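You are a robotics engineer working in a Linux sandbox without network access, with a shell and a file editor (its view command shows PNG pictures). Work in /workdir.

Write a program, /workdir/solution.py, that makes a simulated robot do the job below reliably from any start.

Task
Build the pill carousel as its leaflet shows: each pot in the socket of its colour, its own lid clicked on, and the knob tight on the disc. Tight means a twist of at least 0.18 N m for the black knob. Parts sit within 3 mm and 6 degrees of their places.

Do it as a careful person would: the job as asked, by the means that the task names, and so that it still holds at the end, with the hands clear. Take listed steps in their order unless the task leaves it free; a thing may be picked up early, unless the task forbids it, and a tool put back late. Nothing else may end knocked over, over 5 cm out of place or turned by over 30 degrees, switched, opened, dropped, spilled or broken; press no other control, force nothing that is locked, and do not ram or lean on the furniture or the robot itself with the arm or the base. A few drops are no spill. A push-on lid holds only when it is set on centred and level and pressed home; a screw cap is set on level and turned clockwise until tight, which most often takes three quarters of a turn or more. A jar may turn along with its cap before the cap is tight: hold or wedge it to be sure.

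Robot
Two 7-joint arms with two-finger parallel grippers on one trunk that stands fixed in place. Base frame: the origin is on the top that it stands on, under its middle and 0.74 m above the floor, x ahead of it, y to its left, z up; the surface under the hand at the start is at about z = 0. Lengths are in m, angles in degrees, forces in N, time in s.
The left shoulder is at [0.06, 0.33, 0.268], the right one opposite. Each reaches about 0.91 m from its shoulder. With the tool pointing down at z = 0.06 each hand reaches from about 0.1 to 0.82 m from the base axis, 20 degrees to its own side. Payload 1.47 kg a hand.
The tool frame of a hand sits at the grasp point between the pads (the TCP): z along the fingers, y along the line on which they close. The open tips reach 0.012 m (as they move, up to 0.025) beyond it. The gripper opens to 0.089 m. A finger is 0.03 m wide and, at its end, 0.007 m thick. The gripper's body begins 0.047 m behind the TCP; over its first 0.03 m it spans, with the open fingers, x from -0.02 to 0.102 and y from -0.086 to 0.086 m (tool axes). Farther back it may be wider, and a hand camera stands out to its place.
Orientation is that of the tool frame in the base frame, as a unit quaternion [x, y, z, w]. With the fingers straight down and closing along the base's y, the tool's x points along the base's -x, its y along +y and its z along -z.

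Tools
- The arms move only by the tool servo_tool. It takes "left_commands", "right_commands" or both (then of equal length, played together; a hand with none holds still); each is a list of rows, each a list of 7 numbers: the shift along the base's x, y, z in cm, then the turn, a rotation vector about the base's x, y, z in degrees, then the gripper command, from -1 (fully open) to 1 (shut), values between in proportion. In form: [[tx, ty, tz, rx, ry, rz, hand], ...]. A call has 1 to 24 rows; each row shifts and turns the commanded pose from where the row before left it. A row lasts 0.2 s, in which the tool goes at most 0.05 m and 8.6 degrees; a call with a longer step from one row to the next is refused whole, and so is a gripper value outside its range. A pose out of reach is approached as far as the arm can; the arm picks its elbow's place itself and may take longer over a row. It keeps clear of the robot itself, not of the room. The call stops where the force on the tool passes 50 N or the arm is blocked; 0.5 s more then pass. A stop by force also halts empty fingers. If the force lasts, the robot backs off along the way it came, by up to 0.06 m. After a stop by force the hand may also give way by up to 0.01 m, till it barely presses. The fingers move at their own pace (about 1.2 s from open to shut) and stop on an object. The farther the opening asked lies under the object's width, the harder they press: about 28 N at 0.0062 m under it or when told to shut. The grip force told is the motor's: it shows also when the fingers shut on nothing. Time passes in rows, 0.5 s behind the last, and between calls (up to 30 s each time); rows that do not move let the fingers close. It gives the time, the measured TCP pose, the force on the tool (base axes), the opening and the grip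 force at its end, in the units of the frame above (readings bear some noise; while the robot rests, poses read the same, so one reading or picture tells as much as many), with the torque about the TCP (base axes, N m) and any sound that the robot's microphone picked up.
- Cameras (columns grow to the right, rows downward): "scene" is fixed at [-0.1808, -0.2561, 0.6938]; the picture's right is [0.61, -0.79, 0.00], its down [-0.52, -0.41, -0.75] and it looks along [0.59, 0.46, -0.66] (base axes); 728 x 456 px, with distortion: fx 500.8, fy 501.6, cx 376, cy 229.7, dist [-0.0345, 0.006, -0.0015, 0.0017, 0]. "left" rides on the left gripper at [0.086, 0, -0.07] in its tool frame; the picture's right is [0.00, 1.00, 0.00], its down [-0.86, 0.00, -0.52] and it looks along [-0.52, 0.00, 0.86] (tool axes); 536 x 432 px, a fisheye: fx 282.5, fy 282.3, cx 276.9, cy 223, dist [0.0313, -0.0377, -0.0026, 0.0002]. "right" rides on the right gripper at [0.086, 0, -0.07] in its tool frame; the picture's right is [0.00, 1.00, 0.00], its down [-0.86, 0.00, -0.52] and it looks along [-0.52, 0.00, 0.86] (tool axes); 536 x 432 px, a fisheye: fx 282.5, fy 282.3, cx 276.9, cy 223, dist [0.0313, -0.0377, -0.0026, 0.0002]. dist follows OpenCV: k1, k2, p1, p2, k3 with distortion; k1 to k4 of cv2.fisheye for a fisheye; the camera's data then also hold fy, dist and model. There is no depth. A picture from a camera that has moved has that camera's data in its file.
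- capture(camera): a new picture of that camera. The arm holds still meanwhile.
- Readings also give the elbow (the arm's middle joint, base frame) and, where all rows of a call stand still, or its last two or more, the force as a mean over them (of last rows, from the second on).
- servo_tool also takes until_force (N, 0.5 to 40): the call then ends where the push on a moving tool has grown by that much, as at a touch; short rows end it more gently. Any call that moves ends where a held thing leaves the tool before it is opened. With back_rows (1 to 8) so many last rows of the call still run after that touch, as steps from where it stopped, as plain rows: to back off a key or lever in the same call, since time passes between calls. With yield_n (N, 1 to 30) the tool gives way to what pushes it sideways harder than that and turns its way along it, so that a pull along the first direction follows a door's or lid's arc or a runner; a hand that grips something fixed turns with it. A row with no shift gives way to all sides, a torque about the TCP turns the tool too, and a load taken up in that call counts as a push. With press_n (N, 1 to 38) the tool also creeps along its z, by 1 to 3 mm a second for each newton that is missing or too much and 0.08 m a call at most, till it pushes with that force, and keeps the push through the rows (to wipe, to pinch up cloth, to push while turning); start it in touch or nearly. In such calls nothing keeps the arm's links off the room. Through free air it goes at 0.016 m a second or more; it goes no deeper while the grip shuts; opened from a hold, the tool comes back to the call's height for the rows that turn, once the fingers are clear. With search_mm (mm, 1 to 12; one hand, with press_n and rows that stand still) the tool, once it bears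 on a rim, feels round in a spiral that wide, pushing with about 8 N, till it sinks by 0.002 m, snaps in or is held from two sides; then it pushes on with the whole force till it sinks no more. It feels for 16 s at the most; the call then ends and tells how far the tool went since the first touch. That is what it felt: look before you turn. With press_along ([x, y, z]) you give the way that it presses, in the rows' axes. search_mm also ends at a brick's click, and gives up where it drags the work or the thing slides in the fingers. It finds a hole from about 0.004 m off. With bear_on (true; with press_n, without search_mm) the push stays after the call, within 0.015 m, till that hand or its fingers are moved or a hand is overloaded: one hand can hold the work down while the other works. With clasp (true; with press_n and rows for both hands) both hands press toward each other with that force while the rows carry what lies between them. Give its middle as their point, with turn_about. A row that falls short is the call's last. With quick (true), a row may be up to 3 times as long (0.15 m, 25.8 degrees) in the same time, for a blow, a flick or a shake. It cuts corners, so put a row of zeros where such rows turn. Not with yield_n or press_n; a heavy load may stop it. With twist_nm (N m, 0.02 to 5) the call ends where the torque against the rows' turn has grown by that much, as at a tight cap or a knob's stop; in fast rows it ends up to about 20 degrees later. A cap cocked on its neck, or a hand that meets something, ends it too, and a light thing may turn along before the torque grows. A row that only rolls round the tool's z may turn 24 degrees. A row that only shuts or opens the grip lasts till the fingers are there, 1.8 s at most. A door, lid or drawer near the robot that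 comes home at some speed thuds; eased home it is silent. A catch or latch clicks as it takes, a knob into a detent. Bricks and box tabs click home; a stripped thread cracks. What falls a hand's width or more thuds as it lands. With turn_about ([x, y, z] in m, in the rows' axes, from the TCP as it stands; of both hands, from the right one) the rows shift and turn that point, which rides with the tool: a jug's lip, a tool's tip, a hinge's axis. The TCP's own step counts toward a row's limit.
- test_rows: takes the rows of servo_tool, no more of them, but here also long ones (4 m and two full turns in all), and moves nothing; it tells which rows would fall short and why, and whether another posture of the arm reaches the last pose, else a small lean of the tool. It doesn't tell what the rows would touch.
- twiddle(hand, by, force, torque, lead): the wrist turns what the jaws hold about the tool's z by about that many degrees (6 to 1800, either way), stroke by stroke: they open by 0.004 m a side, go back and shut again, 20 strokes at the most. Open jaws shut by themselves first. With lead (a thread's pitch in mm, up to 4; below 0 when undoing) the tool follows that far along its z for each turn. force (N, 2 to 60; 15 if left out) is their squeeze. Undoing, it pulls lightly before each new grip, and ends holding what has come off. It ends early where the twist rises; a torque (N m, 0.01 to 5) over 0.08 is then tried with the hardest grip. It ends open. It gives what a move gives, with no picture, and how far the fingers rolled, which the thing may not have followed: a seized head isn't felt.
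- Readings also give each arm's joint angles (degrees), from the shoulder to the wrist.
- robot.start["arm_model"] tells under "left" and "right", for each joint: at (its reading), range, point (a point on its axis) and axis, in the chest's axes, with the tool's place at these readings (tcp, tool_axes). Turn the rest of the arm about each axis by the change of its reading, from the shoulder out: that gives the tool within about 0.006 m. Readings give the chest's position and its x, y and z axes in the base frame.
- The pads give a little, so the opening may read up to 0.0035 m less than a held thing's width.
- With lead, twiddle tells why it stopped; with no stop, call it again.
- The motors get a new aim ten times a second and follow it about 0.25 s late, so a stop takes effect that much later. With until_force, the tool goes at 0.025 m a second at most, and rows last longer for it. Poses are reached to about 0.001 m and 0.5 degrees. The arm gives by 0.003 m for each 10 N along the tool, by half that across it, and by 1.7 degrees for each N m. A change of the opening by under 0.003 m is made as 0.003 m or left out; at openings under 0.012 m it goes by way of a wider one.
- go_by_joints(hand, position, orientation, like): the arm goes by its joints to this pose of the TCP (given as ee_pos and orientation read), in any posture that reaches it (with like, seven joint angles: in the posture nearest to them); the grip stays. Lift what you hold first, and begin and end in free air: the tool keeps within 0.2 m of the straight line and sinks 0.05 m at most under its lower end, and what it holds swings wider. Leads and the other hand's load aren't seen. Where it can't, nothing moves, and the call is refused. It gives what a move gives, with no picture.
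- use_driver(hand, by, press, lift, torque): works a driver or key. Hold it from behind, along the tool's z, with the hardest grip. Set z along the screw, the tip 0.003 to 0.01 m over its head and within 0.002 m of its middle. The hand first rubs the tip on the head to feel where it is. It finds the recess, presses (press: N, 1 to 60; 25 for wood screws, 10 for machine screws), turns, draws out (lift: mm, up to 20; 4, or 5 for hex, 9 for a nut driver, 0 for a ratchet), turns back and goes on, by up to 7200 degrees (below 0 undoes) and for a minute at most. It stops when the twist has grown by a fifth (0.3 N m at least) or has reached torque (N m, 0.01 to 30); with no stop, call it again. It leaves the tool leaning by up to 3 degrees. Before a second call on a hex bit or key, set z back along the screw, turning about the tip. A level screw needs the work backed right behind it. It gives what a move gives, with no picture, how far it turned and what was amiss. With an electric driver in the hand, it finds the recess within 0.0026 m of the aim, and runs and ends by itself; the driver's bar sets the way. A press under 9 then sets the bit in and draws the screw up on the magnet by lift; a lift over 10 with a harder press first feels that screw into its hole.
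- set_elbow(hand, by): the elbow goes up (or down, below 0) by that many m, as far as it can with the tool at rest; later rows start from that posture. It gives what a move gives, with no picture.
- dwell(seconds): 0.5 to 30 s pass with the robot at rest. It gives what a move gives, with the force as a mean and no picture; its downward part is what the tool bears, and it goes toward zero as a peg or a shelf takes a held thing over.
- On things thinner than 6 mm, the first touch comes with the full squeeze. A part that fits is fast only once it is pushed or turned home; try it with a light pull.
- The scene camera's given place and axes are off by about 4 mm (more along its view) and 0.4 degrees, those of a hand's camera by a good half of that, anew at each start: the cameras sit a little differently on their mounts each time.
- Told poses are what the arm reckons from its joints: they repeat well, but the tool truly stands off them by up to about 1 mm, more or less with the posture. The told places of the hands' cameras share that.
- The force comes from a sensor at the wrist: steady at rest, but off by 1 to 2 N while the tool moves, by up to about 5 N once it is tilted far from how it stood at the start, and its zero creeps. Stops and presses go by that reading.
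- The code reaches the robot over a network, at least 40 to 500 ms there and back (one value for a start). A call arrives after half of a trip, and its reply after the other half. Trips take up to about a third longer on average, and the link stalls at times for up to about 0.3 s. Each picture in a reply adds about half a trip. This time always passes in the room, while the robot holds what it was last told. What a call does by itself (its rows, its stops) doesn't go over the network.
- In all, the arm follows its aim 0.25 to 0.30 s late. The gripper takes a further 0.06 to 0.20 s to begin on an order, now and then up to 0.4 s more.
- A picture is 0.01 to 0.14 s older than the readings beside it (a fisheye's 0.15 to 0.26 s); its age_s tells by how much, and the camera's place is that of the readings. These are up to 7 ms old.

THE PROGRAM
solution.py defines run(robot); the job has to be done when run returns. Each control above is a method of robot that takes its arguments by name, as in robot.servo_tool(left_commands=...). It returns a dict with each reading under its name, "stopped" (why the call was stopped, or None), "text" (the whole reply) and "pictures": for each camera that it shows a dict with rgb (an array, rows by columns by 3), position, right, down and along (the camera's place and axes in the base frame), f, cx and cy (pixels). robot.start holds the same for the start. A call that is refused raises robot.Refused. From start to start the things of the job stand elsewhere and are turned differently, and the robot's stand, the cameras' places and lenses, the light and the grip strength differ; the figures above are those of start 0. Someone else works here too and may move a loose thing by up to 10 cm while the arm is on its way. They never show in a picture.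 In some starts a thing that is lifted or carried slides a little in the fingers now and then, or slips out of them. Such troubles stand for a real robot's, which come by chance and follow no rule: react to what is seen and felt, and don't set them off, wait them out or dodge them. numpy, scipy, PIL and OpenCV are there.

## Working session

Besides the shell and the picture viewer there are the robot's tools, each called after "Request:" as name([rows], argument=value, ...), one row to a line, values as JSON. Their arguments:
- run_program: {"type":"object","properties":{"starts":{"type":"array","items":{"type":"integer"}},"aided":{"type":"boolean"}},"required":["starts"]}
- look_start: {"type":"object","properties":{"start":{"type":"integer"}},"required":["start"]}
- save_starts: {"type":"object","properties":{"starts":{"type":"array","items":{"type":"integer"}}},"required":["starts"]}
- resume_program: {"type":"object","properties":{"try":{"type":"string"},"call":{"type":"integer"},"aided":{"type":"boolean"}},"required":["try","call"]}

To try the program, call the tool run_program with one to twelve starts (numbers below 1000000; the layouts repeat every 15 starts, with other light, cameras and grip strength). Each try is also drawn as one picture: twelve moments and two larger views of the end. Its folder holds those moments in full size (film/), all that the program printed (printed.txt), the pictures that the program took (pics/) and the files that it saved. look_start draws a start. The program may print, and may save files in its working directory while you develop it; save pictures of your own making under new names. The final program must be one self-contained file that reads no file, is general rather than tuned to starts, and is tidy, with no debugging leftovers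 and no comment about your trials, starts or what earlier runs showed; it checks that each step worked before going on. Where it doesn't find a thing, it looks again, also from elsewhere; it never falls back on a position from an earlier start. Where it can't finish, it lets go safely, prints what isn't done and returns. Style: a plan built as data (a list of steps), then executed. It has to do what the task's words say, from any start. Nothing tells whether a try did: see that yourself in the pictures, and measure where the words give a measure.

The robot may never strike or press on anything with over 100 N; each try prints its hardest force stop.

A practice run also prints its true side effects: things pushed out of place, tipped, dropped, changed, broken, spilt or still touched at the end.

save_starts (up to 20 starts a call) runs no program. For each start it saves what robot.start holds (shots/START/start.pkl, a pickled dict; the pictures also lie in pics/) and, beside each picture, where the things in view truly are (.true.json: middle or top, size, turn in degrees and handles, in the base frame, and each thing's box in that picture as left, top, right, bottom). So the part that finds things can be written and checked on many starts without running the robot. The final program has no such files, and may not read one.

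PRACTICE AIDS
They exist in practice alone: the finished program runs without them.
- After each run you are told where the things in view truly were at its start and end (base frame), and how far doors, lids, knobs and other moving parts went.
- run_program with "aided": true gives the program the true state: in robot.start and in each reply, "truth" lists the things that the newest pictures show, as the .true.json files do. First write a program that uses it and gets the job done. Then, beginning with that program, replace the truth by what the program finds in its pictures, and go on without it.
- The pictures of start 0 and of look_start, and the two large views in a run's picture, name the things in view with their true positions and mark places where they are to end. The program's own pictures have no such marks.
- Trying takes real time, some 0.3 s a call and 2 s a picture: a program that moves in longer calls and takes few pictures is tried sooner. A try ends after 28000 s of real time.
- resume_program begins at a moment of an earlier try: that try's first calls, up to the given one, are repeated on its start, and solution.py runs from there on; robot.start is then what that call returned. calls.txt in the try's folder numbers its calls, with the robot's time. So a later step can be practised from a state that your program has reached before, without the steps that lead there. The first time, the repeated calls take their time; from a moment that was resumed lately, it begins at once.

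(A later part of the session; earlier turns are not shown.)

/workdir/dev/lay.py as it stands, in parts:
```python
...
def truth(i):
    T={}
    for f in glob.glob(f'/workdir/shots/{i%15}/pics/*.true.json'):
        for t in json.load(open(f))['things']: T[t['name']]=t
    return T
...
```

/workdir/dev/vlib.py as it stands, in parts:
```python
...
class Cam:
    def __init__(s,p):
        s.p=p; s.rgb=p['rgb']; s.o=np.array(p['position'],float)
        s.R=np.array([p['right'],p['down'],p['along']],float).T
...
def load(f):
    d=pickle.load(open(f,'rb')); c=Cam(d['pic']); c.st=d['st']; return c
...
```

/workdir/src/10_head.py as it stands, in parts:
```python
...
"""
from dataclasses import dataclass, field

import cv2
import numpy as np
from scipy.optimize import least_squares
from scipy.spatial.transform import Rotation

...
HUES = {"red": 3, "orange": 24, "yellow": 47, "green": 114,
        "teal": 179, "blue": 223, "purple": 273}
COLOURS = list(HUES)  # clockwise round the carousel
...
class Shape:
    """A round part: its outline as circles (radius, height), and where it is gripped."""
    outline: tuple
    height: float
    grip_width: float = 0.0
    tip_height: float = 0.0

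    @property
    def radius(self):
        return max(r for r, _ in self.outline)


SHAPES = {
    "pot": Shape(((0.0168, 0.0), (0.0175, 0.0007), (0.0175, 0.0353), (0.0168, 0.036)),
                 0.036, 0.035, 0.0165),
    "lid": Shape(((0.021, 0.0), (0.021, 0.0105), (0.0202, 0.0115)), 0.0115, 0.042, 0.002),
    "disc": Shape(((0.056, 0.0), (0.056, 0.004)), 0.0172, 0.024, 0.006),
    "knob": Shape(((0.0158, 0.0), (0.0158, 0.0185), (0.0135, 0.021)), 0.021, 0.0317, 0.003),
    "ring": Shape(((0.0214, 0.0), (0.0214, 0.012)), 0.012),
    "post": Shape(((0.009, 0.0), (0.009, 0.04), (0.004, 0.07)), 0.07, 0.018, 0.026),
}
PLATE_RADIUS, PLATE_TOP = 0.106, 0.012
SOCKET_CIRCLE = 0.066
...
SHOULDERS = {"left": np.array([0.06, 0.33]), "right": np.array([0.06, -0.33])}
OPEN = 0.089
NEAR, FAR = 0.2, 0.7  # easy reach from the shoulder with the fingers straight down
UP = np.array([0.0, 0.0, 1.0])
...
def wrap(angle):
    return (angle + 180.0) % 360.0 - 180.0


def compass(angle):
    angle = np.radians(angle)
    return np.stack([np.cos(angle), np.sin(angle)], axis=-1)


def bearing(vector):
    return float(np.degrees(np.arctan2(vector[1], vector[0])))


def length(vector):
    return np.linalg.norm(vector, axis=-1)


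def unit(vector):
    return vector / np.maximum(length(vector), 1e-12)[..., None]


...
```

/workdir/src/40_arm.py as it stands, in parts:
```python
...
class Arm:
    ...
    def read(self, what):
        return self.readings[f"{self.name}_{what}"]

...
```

View /workdir/v/a.png

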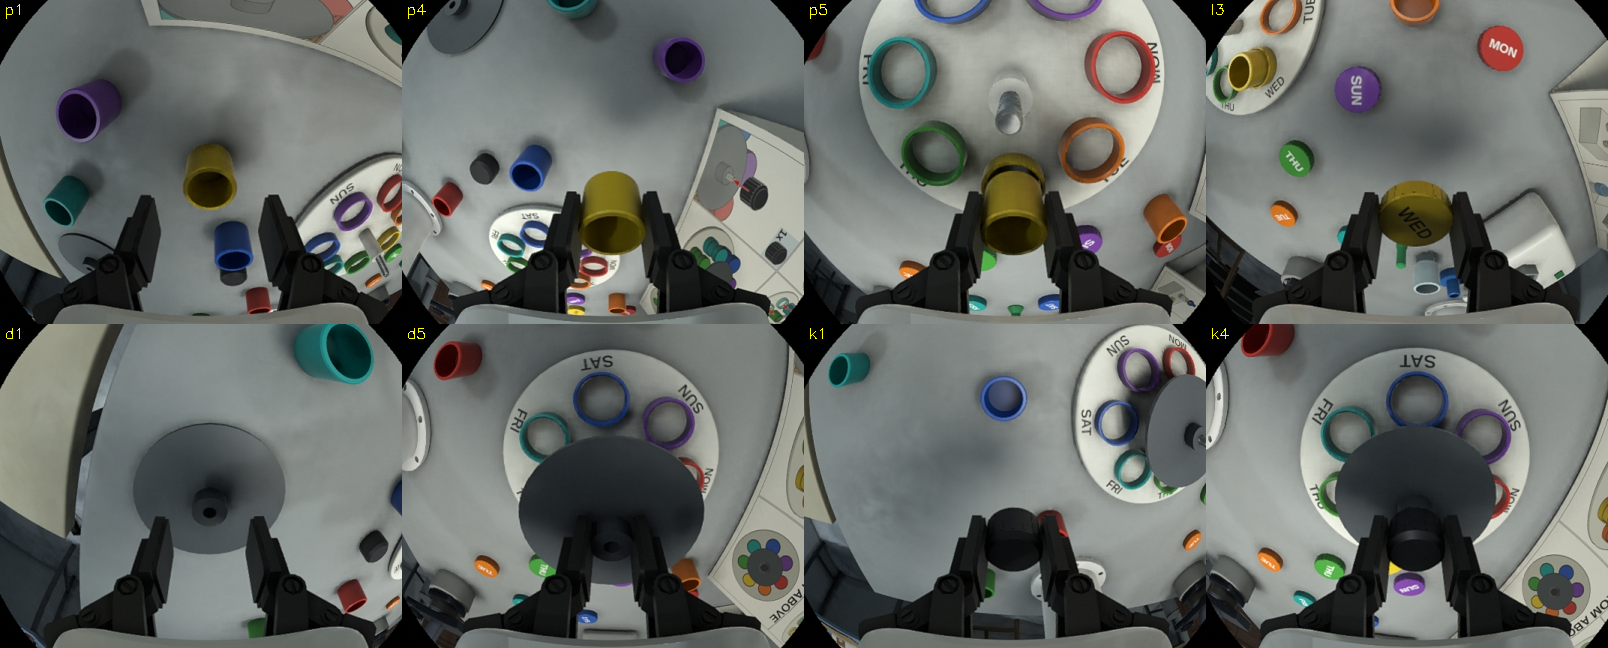

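```bash
cd /workdir && python3 - <<'EOF'
s=open('src/10_head.py').read()
s=s.replace("from dataclasses import dataclass, field\n","import itertools\nfrom dataclasses import dataclass, field, replace\nfrom functools import cached_property, lru_cache\n")
s=s.replace("from scipy.optimize import least_squares\n","")
s=s.replace('''    @property
    def radius(self):
        return max(r for r, _ in self.outline)
''','''    @cached_property
    def radius(self):
        return max(r for r, _ in self.outline)

    @cached_property
    def points(self):
        circle = compass(np.arange(0.0, 360.0, 5.0))
        return np.vstack([np.c_[r * circle, np.full(len(circle), h)] for r, h in self.outline])
''')
s=s.replace('''    "post": Shape''','''    "plate": Shape(((0.106, 0.012),), 0.012),
    "post": Shape''')
open('src/10_head.py','w').write(s)
EOF
cat > src/15_things.py <<'EOF'


# ---------------------------------------------------------------- the shapes of things

@dataclass(eq=False)
class Part:
    """A round thing.  foot is the middle of its underside, or None while it is not found;
    lean is the rotation vector that takes it from upright to how it lies."""
    kind: str
    colour: str
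    foot: np.ndarray = None
    lean: np.ndarray = field(default_factory=lambda: np.zeros(3))

    def __str__(self):
        return f"{self.colour} {self.kind}"

    @property
    def shape(self):
        return SHAPES[self.kind]

    @property
    def axes(self):
        return cv2.Rodrigues(self.lean)[0]

    @property
    def middle(self):
        return self.foot + self.axes[:, 2] * self.shape.height / 2

    @property
    def tilt(self):
        return float(np.degrees(np.arccos(np.clip(self.axes[2, 2], -1.0, 1.0))))

    def points(self):
        return self.foot + self.shape.points @ self.axes.T

    def moved(self, change):
        """A copy, shifted by change[:3] and turned by the rotation vector change[3:]."""
        axes = cv2.Rodrigues(np.array(change[3:6]))[0] @ self.axes
        foot = self.middle + change[:3] - axes[:, 2] * self.shape.height / 2
        return replace(self, foot=foot, lean=Rotation.from_matrix(axes).as_rotvec())

    def cuts(self, starts, ends):
        """Which of these stretches of straight line pass through it."""
        start, run = (starts - self.foot) @ self.axes, (ends - starts) @ self.axes
        faces = (np.array([[0.0], [self.shape.height]]) - start[:, 2]) / (run[:, 2] + 1e-12)
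        enter, leave = np.clip(np.sort(faces, axis=0), 0.0, 1.0)
        nearest = -(start[:, :2] * run[:, :2]).sum(1) / ((run[:, :2] ** 2).sum(1) + 1e-12)
        miss = length(start[:, :2] + np.clip(nearest, enter, leave)[:, None] * run[:, :2])
        return (leave > enter) & (miss < self.shape.radius + 0.001)


@dataclass(frozen=True, eq=False)
class Base:
    """The carousel's base: the middle of its underside and the direction of the red socket."""
    foot: np.ndarray
    turn: float

    def direction(self, colour):
        return self.turn - COLOURS.index(colour) * 360.0 / len(COLOURS)

    def socket(self, colour):
        return self.foot + np.r_[SOCKET_CIRCLE * compass(self.direction(colour)), PLATE_TOP]

    def rings(self):
        return [Part("ring", colour, self.socket(colour)) for colour in COLOURS]

    @property
    def plate(self):
        return Part("plate", "white", self.foot)

    @property
    def post(self):
        return Part("post", "white", self.foot + PLATE_TOP * UP)

    def moved(self, change):
        return Base(self.foot + change[:3], self.turn + np.degrees(change[3]))


def finger_reach(opening):
    """How far the fingertips stand beyond the TCP; they swing on links as they open."""
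    return 0.0305 + np.sqrt(0.055 ** 2 - (opening / 2 - 0.009) ** 2)


@lru_cache(maxsize=None)
def hand_blocks(opening_mm):
    """The hand as blocks, each a cloud of points along its edges, in the tool's axes."""
    half, tip = opening_mm / 2000.0, finger_reach(opening_mm / 1000.0)
    finger = [(tip, half, half + 0.007), (tip - 0.017, half, half + 0.007),
              (tip - 0.018, half, half + 0.012), (tip - 0.037, half, half + 0.013),
              (tip - 0.058, half + 0.003, half + 0.034), (-0.085, 0.015, 0.056 + 0.6 * half)]
    pairs = [[(z, -0.016, 0.016, side * inner, side * outer) for z, inner, outer in ends]
             for side in (-1, 1) for ends in zip(finger, finger[1:])]
    pairs += [[(-0.075, -0.0375, 0.0375, -0.05, 0.05), (-0.15, -0.0375, 0.0375, -0.05, 0.05)],
              [(-0.06, 0.07, 0.118, -0.02, 0.02), (-0.1, 0.04, 0.118, -0.02, 0.02)]]
    blocks = []
    for ends in pairs:
        corners = np.array([[(x0, y0, z), (x1, y0, z), (x1, y1, z), (x0, y1, z)]
                            for z, x0, x1, y0, y1 in ends])
        rims = np.linspace(corners, np.roll(corners, 1, axis=1), 4, endpoint=False)
        levels = 2 + int(abs(ends[0][0] - ends[1][0]) / 0.012)
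        blocks.append(np.linspace(rims[:, 0], rims[:, 1], levels).reshape(-1, 3))
    wrist = Shape(tuple((0.046, z) for z in np.arange(-0.15, -0.29, -0.025)), 0.0)
    return blocks + [wrist.points]
EOF
cat > src/20_vision.py <<'EOF'


# ---------------------------------------------------------------- seeing

class View:
    """A picture of a hand camera, with the place from which it was taken."""

    def __init__(self, picture, mount, tool, opening):
        self.told = (np.array(picture["position"], float),
                     np.array([picture[key] for key in ("right", "down", "along")], float).T)
        self.focal = np.array([picture["f"], picture["fy"]])
        self.centre = np.array([picture["cx"], picture["cy"]])
        angles = np.linspace(0.0, 1.25, 500)
        bent = angles * np.polyval([*picture["dist"][::-1], 1.0], angles ** 2)
        self.lens = np.r_[angles, np.pi], np.r_[bent, bent[-1] + 1.5]
        self.remount(mount)
        rgb = cv2.GaussianBlur(np.asarray(picture["rgb"], np.float32), (0, 0), 0.7)
        pixels = np.dstack(np.meshgrid(np.arange(rgb.shape[1]), np.arange(rgb.shape[0])))

        self.clear = (length((pixels - self.centre) / self.focal) < 1.06).astype(np.uint8)
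        self.clear[:3] = self.clear[-26:] = self.clear[:, :3] = self.clear[:, -3:] = 0
        for block in hand_blocks(round(opening * 1000))[:-3]:
            corners = self.project(tool[0] + tool[1].apply(block)).round().astype(np.int32)
            cv2.fillConvexPoly(self.clear, cv2.convexHull(corners), 0)

        # The table is grey, and most of what is seen of the work space is table.
        ground = self.on_plane(pixels[::4, ::4], 0.0)[..., :2]
        table = (self.clear[::4, ::4] > 0) & (length(ground - WORK_MIDDLE) < 0.4)
        self.rgb = rgb / np.maximum(np.median(rgb[::4, ::4][table | (table.sum() < 500)], 0), 8)
        hue, saturation, value = cv2.split(cv2.cvtColor(self.rgb, cv2.COLOR_RGB2HSV))
        self.hue, self.saturation = hue, saturation * value / (value + 0.08)
        self.light = np.log(self.rgb.mean(2) + 0.1)

    def remount(self, mount):
        """Corrects the camera's told place by a shift and a turn in its own axes."""
        place, axes = self.told
        self.place = place + axes @ mount[:3]
        self.axes = axes @ cv2.Rodrigues(np.array(mount[3:6]))[0]

    def project(self, points):
        local = (points - self.place) @ self.axes
        bent = np.interp(np.arctan2(length(local[..., :2]), local[..., 2]), *self.lens)
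        return self.centre + self.focal * unit(local[..., :2]) * bent[..., None]

    def on_plane(self, pixels, z):
        flat = (pixels - self.centre) / self.focal
        angle = np.interp(length(flat), *self.lens[::-1])[..., None]
        ray = np.concatenate([unit(flat) * np.sin(angle), np.cos(angle)], -1) @ self.axes.T
        return self.place + ray * ((z - self.place[2]) / np.minimum(ray[..., 2:], -1e-3))

    def tint(self, colour):
        """How much each pixel looks like that colour."""
        if colour in HUES:
            width = 11.0 if HUES[colour] < 60 else 19.0
            return self.saturation * np.clip(1.5 - abs(wrap(self.hue - HUES[colour])) / width, 0, 1)
        return (0.5 if colour == "white" else -0.5) * self.light - self.saturation

    def shows(self, points):
        return sample(self.clear, self.project(points)) > 0

    def silhouette(self, part):
        return cv2.convexHull(self.project(part.points()).astype(np.float32))

    def edges(self, part, others, window):
        """Points on a part's outline, and across each the nearest edge of the right sense.

        Gives the points (as weights on the part's own), the outline's normals, the edges'
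        pixels and whether an edge was found at all."""
        points = part.points()
        pixels = self.project(points)
        loop = cv2.convexHull(pixels.astype(np.float32), returnPoints=False)[:, 0]
        first, second = loop, np.roll(loop, -1)
        along = np.r_[0.0, np.cumsum(length(pixels[second] - pixels[first]))]
        count = int(np.clip(along[-1] / 3.0, 16, 120))
        marks = np.interp(np.arange(count) * along[-1] / count, along, np.arange(len(along)))
        first, second, share = first[marks.astype(int)], second[marks.astype(int)], marks % 1.0
        blend = np.zeros((count, len(points)))
        blend[np.arange(count), first], blend[np.arange(count), second] = 1.0 - share, share
        points, normals = blend @ points, unit(pixels[second] - pixels[first]) @ [[0, -1], [1, 0]]
        pixels = self.project(points)

        margin = 0.0 if part.colour in HUES else 3.0
        seen = (sample(self.clear, pixels + normals * (2 * margin - 3.0)) > 0) & (
            sample(self.clear, pixels - normals * 4.0) > 0)
        for other in others:
            behind = (points - self.place) * (other.colour == part.colour)
            seen &= ~other.cuts(points + behind + 0.001 * UP, self.place)
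        blend, pixels, normals = blend[seen], pixels[seen], normals[seen]

        steps = np.arange(-window - 1.5, window + 1.51, 0.25)
        lines = pixels[:, None] + steps[:, None] * normals[:, None]
        tint, rgb = sample(self.tint(part.colour), lines), sample(self.rgb, lines, cv2.INTER_CUBIC)
        steps, slope = steps[6:-6], length(rgb[:, 7:-3] - rgb[:, 3:-7])
        peak = (slope[:, 1:-1] >= slope[:, :-2]) & (slope[:, 1:-1] >= slope[:, 2:])
        worth = (peak * np.sqrt(slope[:, 1:-1]) * np.clip(tint[:, :-12] - tint[:, 12:], 0.0, 0.25))
        best = (worth * np.exp(-0.5 * (steps / window) ** 2)).argmax(1)
        found = worth[np.arange(len(best)), best] > 0.005
        return blend, normals, pixels + normals * steps[best, None], found


def sample(image, pixels, manner=cv2.INTER_LINEAR):
    """An image's values at any array of pixels; zero outside it."""
    flat = np.asarray(pixels, np.float32).reshape(-1, 2)
    grid = np.resize(flat, (len(flat) // 256 + 1, 256, 2))
    values = cv2.remap(image, grid, None, manner).reshape(-1, *image.shape[2:])
    return values[:len(flat)].reshape(*np.shape(pixels)[:-1], *image.shape[2:])


def fit(views, model, spread, others=(), windows=(7, 4, 2.5, 2), mount=None):
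    """Fits the outlines of the parts model(change) to the edges in the views.

    spread tells how far each number of the change may be expected to go.  With a mount,
    its last six correct that.  Gives the change and the share of the outlines on an edge."""
    spread = np.array(spread, float)

    def pose(scaled):
        for view in views if mount is not None else ():
            view.remount(mount + (scaled * spread)[-6:])
        return model(scaled * spread)

    def misses(scaled):
        points = [part.points() for part in pose(scaled)]
        return np.concatenate([((view.project(blend @ points[index]) - edges) * normals).sum(1)
                               for view, index, blend, normals, edges, _ in matches])

    scaled, nudges = np.zeros(len(spread)), 1e-3 * np.eye(len(spread))
    for window in windows:
        parts = pose(scaled)
        matches = [(view, index, *view.edges(part, [*others, *set(parts) - {part}], window))
                   for view in views for index, part in enumerate(parts)]
        found, miss = np.concatenate([match[-1] for match in matches]), misses(scaled)
        slopes = np.array([misses(scaled + nudge) - miss if size else 0.0 * miss
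                           for nudge, size in zip(nudges, spread)]) * 1e3
        for slack in np.geomspace(window, max(0.12 * window, 0.45), 8):
            weighed = slopes * found / (1.0 + (miss / slack) ** 2)
            step = -np.linalg.solve(weighed @ slopes.T + np.eye(len(spread)),
                                    weighed @ miss + scaled)
            scaled, miss = scaled + step, miss + step @ slopes
    pose(scaled)
    return scaled * spread, (found & (abs(miss) < 1.0)).sum() / max(len(miss), 16)


def blobs(view, colour):
    """Convex outlines of the patches of a colour."""
    tint = view.tint(colour) * view.clear
    for level in (0.13, 0.22, 0.33, 0.45):
        mask = cv2.morphologyEx((tint > level).astype(np.uint8), cv2.MORPH_CLOSE, np.ones((3, 3)))
        for contour in cv2.findContours(mask, cv2.RETR_LIST, cv2.CHAIN_APPROX_SIMPLE)[0]:
            hull = cv2.convexHull(contour).astype(np.float32)
            area = -cv2.contourArea(contour, oriented=True)  # below zero for a hole
            if area > 40 and 150 < cv2.contourArea(hull) < 30000:
                yield hull, area / cv2.contourArea(hull)


def centroid(outline):
    moments = cv2.moments(outline)
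    return np.array([moments["m10"], moments["m01"]]) / max(moments["m00"], 1e-6)


def match(view, blob, part):
    """Slides a part, at its height, under a patch; gives it and how well the two overlap."""
    for step in range(2):
        height = part.middle[2]
        start = view.on_plane(centroid(view.silhouette(part)), height) if step else part.middle
        part = replace(part, foot=part.foot + view.on_plane(centroid(blob), height) - start)
        if length(part.foot[:2] - WORK_MIDDLE) > WORK_RADIUS:
            return part, 0.0
    outline = view.silhouette(part)
    shared = cv2.intersectConvexConvex(blob, outline)[0]
    return part, shared / (cv2.contourArea(blob) + cv2.contourArea(outline) - shared)


def ground_grid(cell, z=0.0):
    steps = np.arange(-WORK_RADIUS, WORK_RADIUS, cell)
    x, y = np.meshgrid(steps + WORK_MIDDLE[0], steps + WORK_MIDDLE[1])
    return np.dstack([x, y, np.full_like(x, z)])


def dark_rounds(view, part, cell=0.002):
    """Places where a circle of the part's size is darker than the table round it."""
    grid = ground_grid(cell, 0.002)
    pixels = view.project(grid)
    light = cv2.GaussianBlur(sample(view.light, pixels), (0, 0), 1.0)
    slope = np.dstack(np.gradient(light)[::-1])
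    slope *= (cv2.erode(sample(view.clear, pixels), np.ones((7, 7)))
              / (length(slope) + 0.012))[..., None]
    steps = np.arange(-32, 33) * cell
    spokes = np.dstack(np.meshgrid(steps, steps))
    rim = np.exp(-0.5 * ((length(spokes) - part.shape.radius) / (0.5 * cell)) ** 2)
    votes = sum(cv2.filter2D(slope[..., i], -1, unit(spokes)[..., i] * rim / rim.sum())
                for i in range(2))
    peaks = (votes > 0.25) & (votes == cv2.dilate(votes, np.ones((15, 15))))
    return [(replace(part, foot=place * [1, 1, 0]), 0.6 + 0.5 * vote)
            for place, vote in zip(grid[peaks], votes[peaks])]


def sightings(views, postures):
    """Where a part may be, in one of these postures; the likeliest first, with its worth."""
    seen = []
    for view in views:
        if postures[0].kind == "disc":
            found = dark_rounds(view, postures[0])
        else:
            least = 0.0 if postures[0].kind == "ring" else 0.7
            found = [match(view, blob, posture) for blob, filled in blobs(view, postures[0].colour)
                     if filled > least for posture in postures]
        seen.append([(part, overlap) for part, overlap in found if overlap > 0.62])
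    ranked = []
    for part, overlap in itertools.chain(*seen):
        votes = [max([vote for other, vote in found if length(other.foot - part.foot) < 0.01],
                     default=0.6) for found in seen]
        ranked.append((part, sum((vote - 0.6) ** 2 for vote in votes) + 1e-3 * overlap))
    kept = []
    for part, worth in sorted(ranked, key=lambda pair: -pair[1]):
        if all(length(other.foot - part.foot) > 0.012 for other, _ in kept):
            kept.append((part, worth))
    return kept


def find_base(views):
    """The base whose sockets account for the most patches of their colours, or None."""
    spots = {colour: [part.foot for part, _ in
                      sightings(views, [Part("ring", colour, PLATE_TOP * UP)])[:6]]
             for colour in COLOURS}
    origin, best, most = Base(np.zeros(3), 0.0), None, 2.2
    for one, two in itertools.combinations(COLOURS, 2):
        for here, there in itertools.product(spots[one], spots[two]):
            turned = Base(origin.foot, bearing(there - here)
                          - bearing(origin.socket(two) - origin.socket(one)))
            base = Base((here + there - turned.socket(one) - turned.socket(two)) / 2, turned.turn)
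            votes = sum(max([1.0 - (length(spot - base.socket(colour)) / 0.01) ** 2
                             for spot in spots[colour]] + [0.0]) for colour in COLOURS)
            if votes > most:
                best, most = base, votes
    return best
EOF
python3 - <<'EOF'
s=open('/workdir/src/10_head.py').read()
s=s.replace('OPEN = 0.089\n','WORK_MIDDLE, WORK_RADIUS = np.array([0.25, 0.26]), 0.58  # the parts lie within this circle\nOPEN = 0.089\n')
open('/workdir/src/10_head.py','w').write(s)
EOF
cat > dev/lib.py <<'EOF'
import glob,json,pickle,sys,time,types
sys.path.insert(0,'/workdir/dev')
S=types.ModuleType('sol'); sys.modules['sol']=S
_src=''.join(open(f).read() for f in sorted(glob.glob('/workdir/src/[0-8]*.py')))
open('/tmp/sol_all.py','w').write(_src)
exec(compile(_src,'/tmp/sol_all.py','exec'),S.__dict__)
globals().update({k:v for k,v in S.__dict__.items() if not k.startswith('__')})
from lay import truth
np.set_printoptions(precision=4,suppress=True,linewidth=160)
R0=np.array([[0,1,0],[-0.8563,0,-0.5165],[-0.5165,0,0.8563]]).T
def loadview(f,opening=0.089,mount=np.zeros(6)):
    if f.endswith('.pkl'): p=pickle.load(open(f,'rb'))['pic']
    else:
        p=json.load(open(f[:-4]+'.json')); p['rgb']=cv2.imread(f)[:,:,::-1]
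    A=np.array([p['right'],p['down'],p['along']]).T@R0.T
    tool=(np.array(p['position'])-A@[0.086,0,-0.07],Rotation.from_matrix(A))
    v=View(p,mount,tool,opening); v.raw=np.ascontiguousarray(p['rgb'][:,:,::-1]); v.tool=tool; return v
def show(v,parts=(),s=1,box=None,mask=True,gamma=0.8):
    im=(255*(v.raw/255.)**gamma).astype(np.uint8); x0,y0,x1,y1=box or (0,0,536,432)
    if mask: im[cv2.morphologyEx(v.clear,cv2.MORPH_GRADIENT,np.ones((2,2)))>0]=(0,255,255)
    im=cv2.resize(im[y0:y1,x0:x1],None,fx=s,fy=s,interpolation=cv2.INTER_CUBIC if s>1 else cv2.INTER_AREA)
    for p in parts:
        h=((v.silhouette(p)[:,0]-[x0,y0]+.5)*s-.5)
        cv2.polylines(im,[(h*16).round().astype(np.int32)],True,(255,0,255),1,cv2.LINE_AA,4)
    return im
def sheet(ims,nc,out='/workdir/v/a.png'):
    h=max(i.shape[0] for i in ims); w=max(i.shape[1] for i in ims)
    ims=[cv2.copyMakeBorder(i,0,h-i.shape[0],0,w-i.shape[1],0) for i in ims]
    while len(ims)%nc: ims.append(ims[0]*0)
    cv2.imwrite(out,np.vstack([np.hstack(ims[i:i+nc]) for i in range(0,len(ims),nc)]))
EOF
cat > dev/t4.py <<'EOF'
from lib import *
for st in (0,2,4,5,6,8,10,12):
    fs=sorted(glob.glob(f'/workdir/runs/011_start{st}/pics/*_left.png'))[1:]
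    t0=time.time(); V=[loadview(f) for f in fs]; T=truth(st); t1=time.time()
    b=find_base(V[:6]); tb=T['carousel base']; t2=time.time()
    ch,sup=fit(V[6:],lambda c:b.moved(c).rings()+[b.moved(c).plate],[.005,.005,0,.05]+[.0025]*3+[.005]*3,[b.post],mount=np.zeros(6)); t3=time.time()
    b2=b.moved(ch)
    print(st,'base',(b.foot[:2]-tb['centre'][:2])*1e3,(b2.foot[:2]-tb['centre'][:2])*1e3,round(wrap(b2.turn-90-tb['yaw']),1),round(sup,2),(ch[4:]*1e3).round(1))
    for v in V: v.remount(ch[4:])
    out=[]
    for kind,col,name in [('pot',c,c+' pill pot') for c in COLOURS]+[('lid',c,[n for n in T if n.startswith(c) and 'lid' in n and T[n]['centre'][1]<.8][0]) for c in COLOURS]+[('disc','grey','grey locking disc'),('knob','black',None)]:
        s=sightings(V,[Part(kind,col,np.zeros(3))])
        s=[(p,w) for p,w in s if length(p.foot-b2.foot)>0.11]
        e=length(s[0][0].foot[:2]-T[name]['centre'][:2])*1e3 if name else 0
        out.append('%s%s %.0f %.2f/%.2f'%(col[0],kind[0],e,s[0][1],s[1][1] if len(s)>1 else 0))
    print('  ',' | '.join(out),s[0][0].foot[:2],'times %.1f %.1f %.1f %.1f'%(t1-t0,t2-t1,t3-t2,time.time()-t3))
EOF
cd dev && python3 t4.py
```

```text
0 base [0.25   2.5793] [-0.1495  0.2531] 0.2 0.88 [ 0.1  0.4  5.  -2.4  0.8  3.3]
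   rp 3 0.85/0.12 | op 1 0.66/0.05 | yp 2 0.59/0.07 | gp 1 0.51/0.04 | tp 2 0.66/0.18 | bp 1 0.39/0.12 | pp 2 0.42/0.19 | rl 2 0.70/0.10 | ol 498 0.20/0.12 | yl 1 0.28/0.18 | gl 1 0.23/0.14 | tl 3 0.79/0.25 | bl 4 0.52/0.08 | pl 1 0.82/0.03 | gd 1 0.74/0.14 | bk 0 0.53/0.09 [0.5037 0.4182] times 0.3 0.3 0.3 1.4
2 base [-1.557  -2.3594] [0.3283 0.0841] -0.0 0.96 [ 0.4 -2.2 -0.6  1.6 -1.9 -1.2]
   rp 2 0.51/0.08 | op 2 0.61/0.05 | yp 3 0.82/0.13 | gp 2 0.77/0.05 | tp 2 0.49/0.18 | bp 3 0.25/0.22 | pp 0 0.60/0.06 | rl 0 0.27/0.13 | ol 3 0.39/0.12 | yl 0 0.63/0.26 | gl 2 0.37/0.08 | tl 0 0.53/0.21 | bl 1 0.70/0.02 | pl 2 0.47/0.22 | gd 1 0.73/0.19 | bk 0 0.19/0.03 [-0.0273  0.6389] times 0.3 0.4 0.3 1.6
4 base [0.2876 0.3367] [-0.3185 -0.6253] -0.3 0.94 [ 0.4  1.2 -0.4 -1.9 -2.1 -0. ]
   rp 1 0.71/0.07 | op 1 0.28/0.10 | yp 1 0.63/0.09 | gp 1 0.23/0.12 | tp 4 0.79/0.14 | bp 2 0.79/0.05 | pp 1 0.36/0.05 | rl 3 0.53/0.14 | ol 3 0.85/0.06 | yl 1 0.36/0.24 | gl 2 0.48/0.09 | tl 1 0.80/0.18 | bl 2 0.42/0.12 | pl 3 0.26/0.23 | gd 0 0.90/0.17 | bk 0 0.56/0.04 [0.4357 0.4237] times 0.2 0.4 0.3 1.5
5 base [-0.7331  1.3963] [-0.328 -0.083] -0.5 0.92 [ 0.6  0.8 -0.8 -1.5  3.4 -3.2]
   rp 9 0.26/0.12 | op 1 0.48/0.13 | yp 2 0.30/0.12 | gp 8 0.14/0.09 | tp 1 0.59/0.08 | bp 0 0.53/0.00 | pp 0 0.76/0.07 | rl 3 0.97/0.16 | ol 1 0.53/0.14 | yl 1 0.55/0.10 | gl 3 0.73/0.04 | tl 2 0.38/0.24 | bl 586 0.19/0.12 | pl 2 0.26/0.20 | gd 2 0.70/0.17 | bk 0 0.54/0.05 [0.1925 0.3977] times 0.2 0.4 0.3 1.4
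6 base [0.0636 1.0233] [0.0118 0.4158] -0.1 0.95 [-0.3 -0.3 -3.6 -3.4  1.3  1.4]
   rp 2 0.72/0.20 | op 1 0.88/0.17 | yp 1 0.51/0.05 | gp 2 0.40/0.02 | tp 1 0.61/0.18 | bp 2 0.62/0.17 | pp 2 0.88/0.06 | rl 2 0.79/0.09 | ol 1 0.60/0.12 | yl 2 0.25/0.15 | gl 3 0.12/0.11 | tl 2 0.76/0.23 | bl 1 0.60/0.06 | pl 3 0.39/0.25 | gd 1 0.74/0.28 | bk 0 0.59/0.03 [0.2148 0.549 ] times 0.2 0.5 0.3 1.8
8 base [1.5128 3.9393] [-0.5228 -0.3987] 0.9 0.94 [-0.5  3.6 -0.4 -3.4  7.4 -8.4]
   rp 5 0.72/0.08 | op 1 0.80/0.11 | yp 2 0.47/0.15 | gp 4 0.58/0.07 | tp 5 0.33/0.08 | bp 3 0.80/0.04 | pp 3 0.26/0.09 | rl 1 0.28/0.12 | ol 2 0.40/0.25 | yl 1 0.71/0.13 | gl 2 0.37/0.12 | tl 4 0.37/0.04 | bl 2 0.22/0.11 | pl 2 0.48/0.10 | gd 3 0.71/0.16 | bk 0 0.49/0.06 [0.3486 0.4081] times 0.2 0.3 0.3 1.5
10 base [3.1736 3.3162] [0.9898 0.0063] -0.2 0.96 [ 1.1  3.9 -2.6 -4.3 -5.2  4.2]
   rp 2 0.63/0.10 | op 1 0.84/0.14 | yp 4 0.33/0.06 | gp 2 0.63/0.07 | tp 1 0.37/0.18 | bp 1 0.47/0.16 | pp 2 1.02/0.00 | rl 1 0.38/0.15 | ol 0 0.64/0.14 | yl 2 0.14/0.10 | gl 1 0.25/0.23 | tl 1 0.70/0.07 | bl 2 0.80/0.22 | pl 4 0.13/0.10 | gd 1 0.46/0.15 | bk 0 0.38/0.05 [0.4929 0.2767] times 0.2 0.3 0.3 1.5
12 base [-0.6776  3.9406] [0.3484 0.5029] -0.2 0.93 [ 2.3  1.3 -1.9 -4.4 -0.6  3.1]
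   rp 2 0.50/0.16 | op 2 0.93/0.18 | yp 2 0.81/0.14 | gp 3 0.45/0.06 | tp 3 0.77/0.22 | bp 1 0.66/0.06 | pp 3 0.51/0.21 | rl 1 0.56/0.21 | ol 2 0.76/0.08 | yl 0 0.52/0.28 | gl 6 0.24/0.05 | tl 0 0.81/0.25 | bl 2 0.48/0.24 | pl 2 0.66/0.18 | gd 1 0.88/0.15 | bk 0 0.45/0.03 [0.426  0.5831] times 0.2 0.4 0.3 1.6
```

```bash
cd /workdir/dev && cat > t5.py <<'EOF'
from lib import *
ims=[]
for st,idx in ((5,(1,2,3)),(6,(3,4,5))):
    fs=sorted(glob.glob(f'/workdir/runs/011_start{st}/pics/*_left.png'))[1:]
    T=truth(st)
    P=[Part('pot' if 'pot' in n and 'lid' not in n else 'lid',n.split()[0],np.r_[t['centre'][:2],0]) for n,t in T.items() if n.split()[0] in HUES and t['centre'][1]<.8]
    for i in idx:
        v=loadview(fs[i]); ims.append(show(v,P))
        print(st,i,[(p.colour[0]+p.kind[0],round(max([o for q,o in [match(v,b,p) for b,f in blobs(v,p.colour) if f>.7] if length(q.foot-p.foot)<.02]+[0]),2)) for p in P if v.shows(p.points()).all()])
sheet(ims,3)
EOF
python3 t5.py
```

```text
5 1 [('rp', 0.95), ('op', 0.98), ('tp', 0.97), ('bp', 0.97), ('pp', 0.97), ('bl', 0.94)]
5 2 [('rp', 0.96), ('gp', 0.95), ('tp', 0.96), ('pp', 0.95)]
5 3 [('op', 0.96), ('tp', 0.95), ('pp', 0.98), ('rl', 0.97), ('ol', 0.96), ('yl', 0.94), ('pl', 0.95)]
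6 3 [('rp', 0.95), ('op', 0.97), ('yp', 0.96), ('bp', 0.97), ('pp', 0.96), ('rl', 0.96), ('ol', 0.97), ('tl', 0.97), ('bl', 0.96)]
6 4 [('rp', 0.35), ('op', 0.96), ('yp', 0.94), ('pp', 0.94), ('rl', 0.97), ('ol', 0.96), ('tl', 0.95), ('bl', 0.97)]
6 5 [('rp', 0), ('op', 0.94), ('bp', 0.93), ('rl', 0.98), ('ol', 0.97), ('yl', 0.95), ('tl', 0.96), ('bl', 0.97), ('pl', 0.97)]
```

View /workdir/v/a.png

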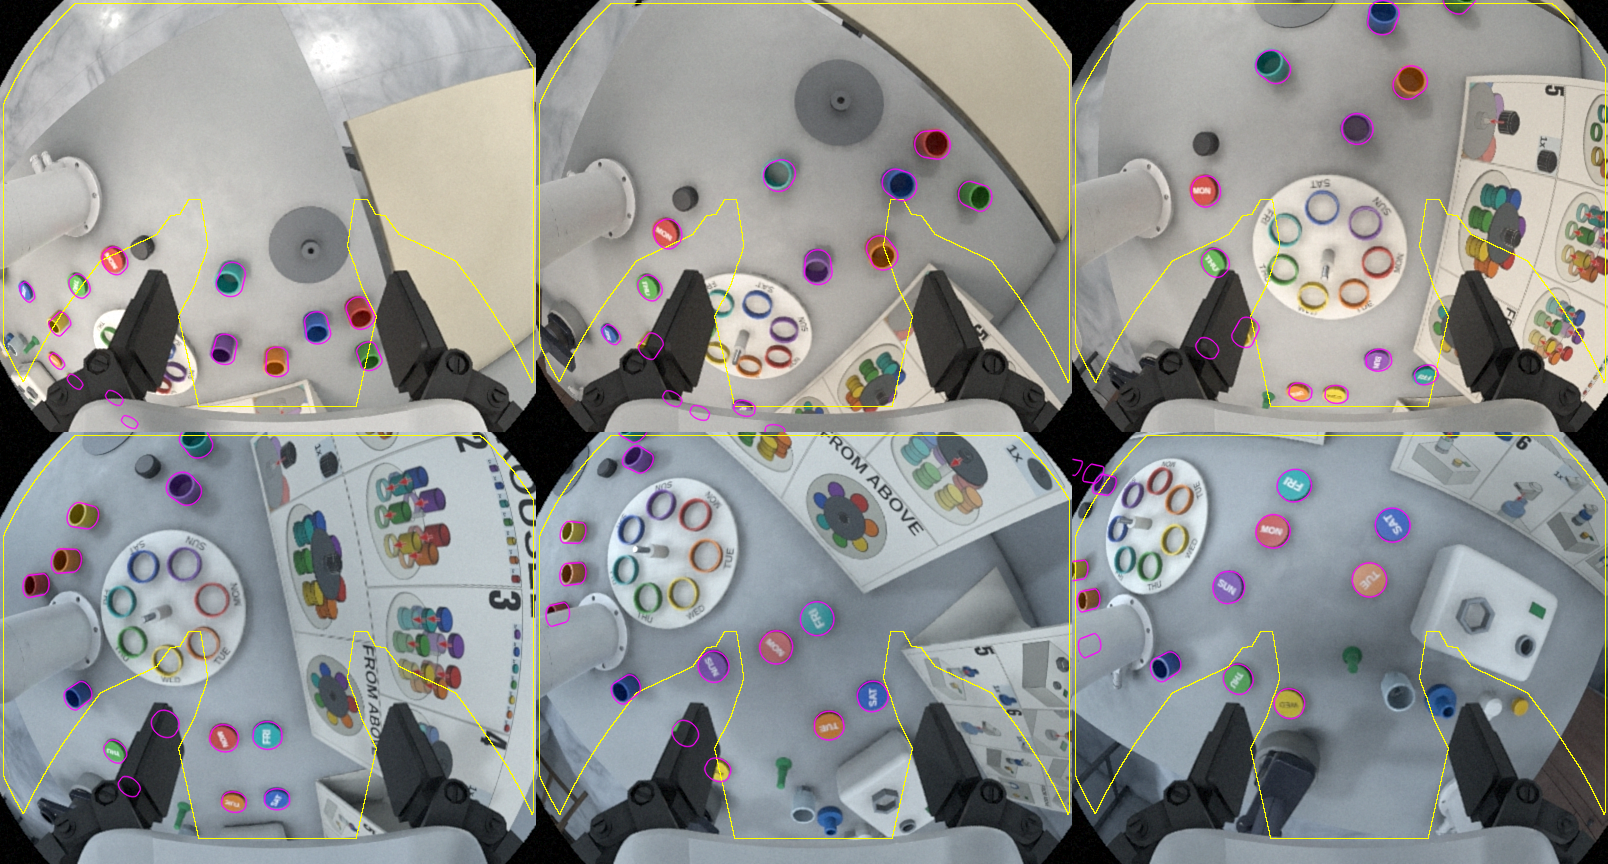

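```bash
cd /workdir/dev && sed -i 's/return 0.0305 + np.sqrt(0.055 \*\* 2 - (opening \/ 2 - 0.009) \*\* 2)/return np.sqrt(0.055 ** 2 - (opening \/ 2 - 0.009) ** 2) - 0.0295/' ../src/15_things.py && cat > t5.py <<'EOF'
from lib import *
R='/workdir/runs/'
ims=[show(loadview(R+f,w),gamma=0.55) for f,w in (('011_start5/pics/'+sorted(glob.glob(R+'011_start5/pics/*_left.png'))[2].split('/')[-1],0.089),('007_start13/l3.pkl',0.0421),('007_start13/d5.pkl',0.0237))]
sheet(ims,3)
EOF
python3 t5.py
```

```text
(no output)
```

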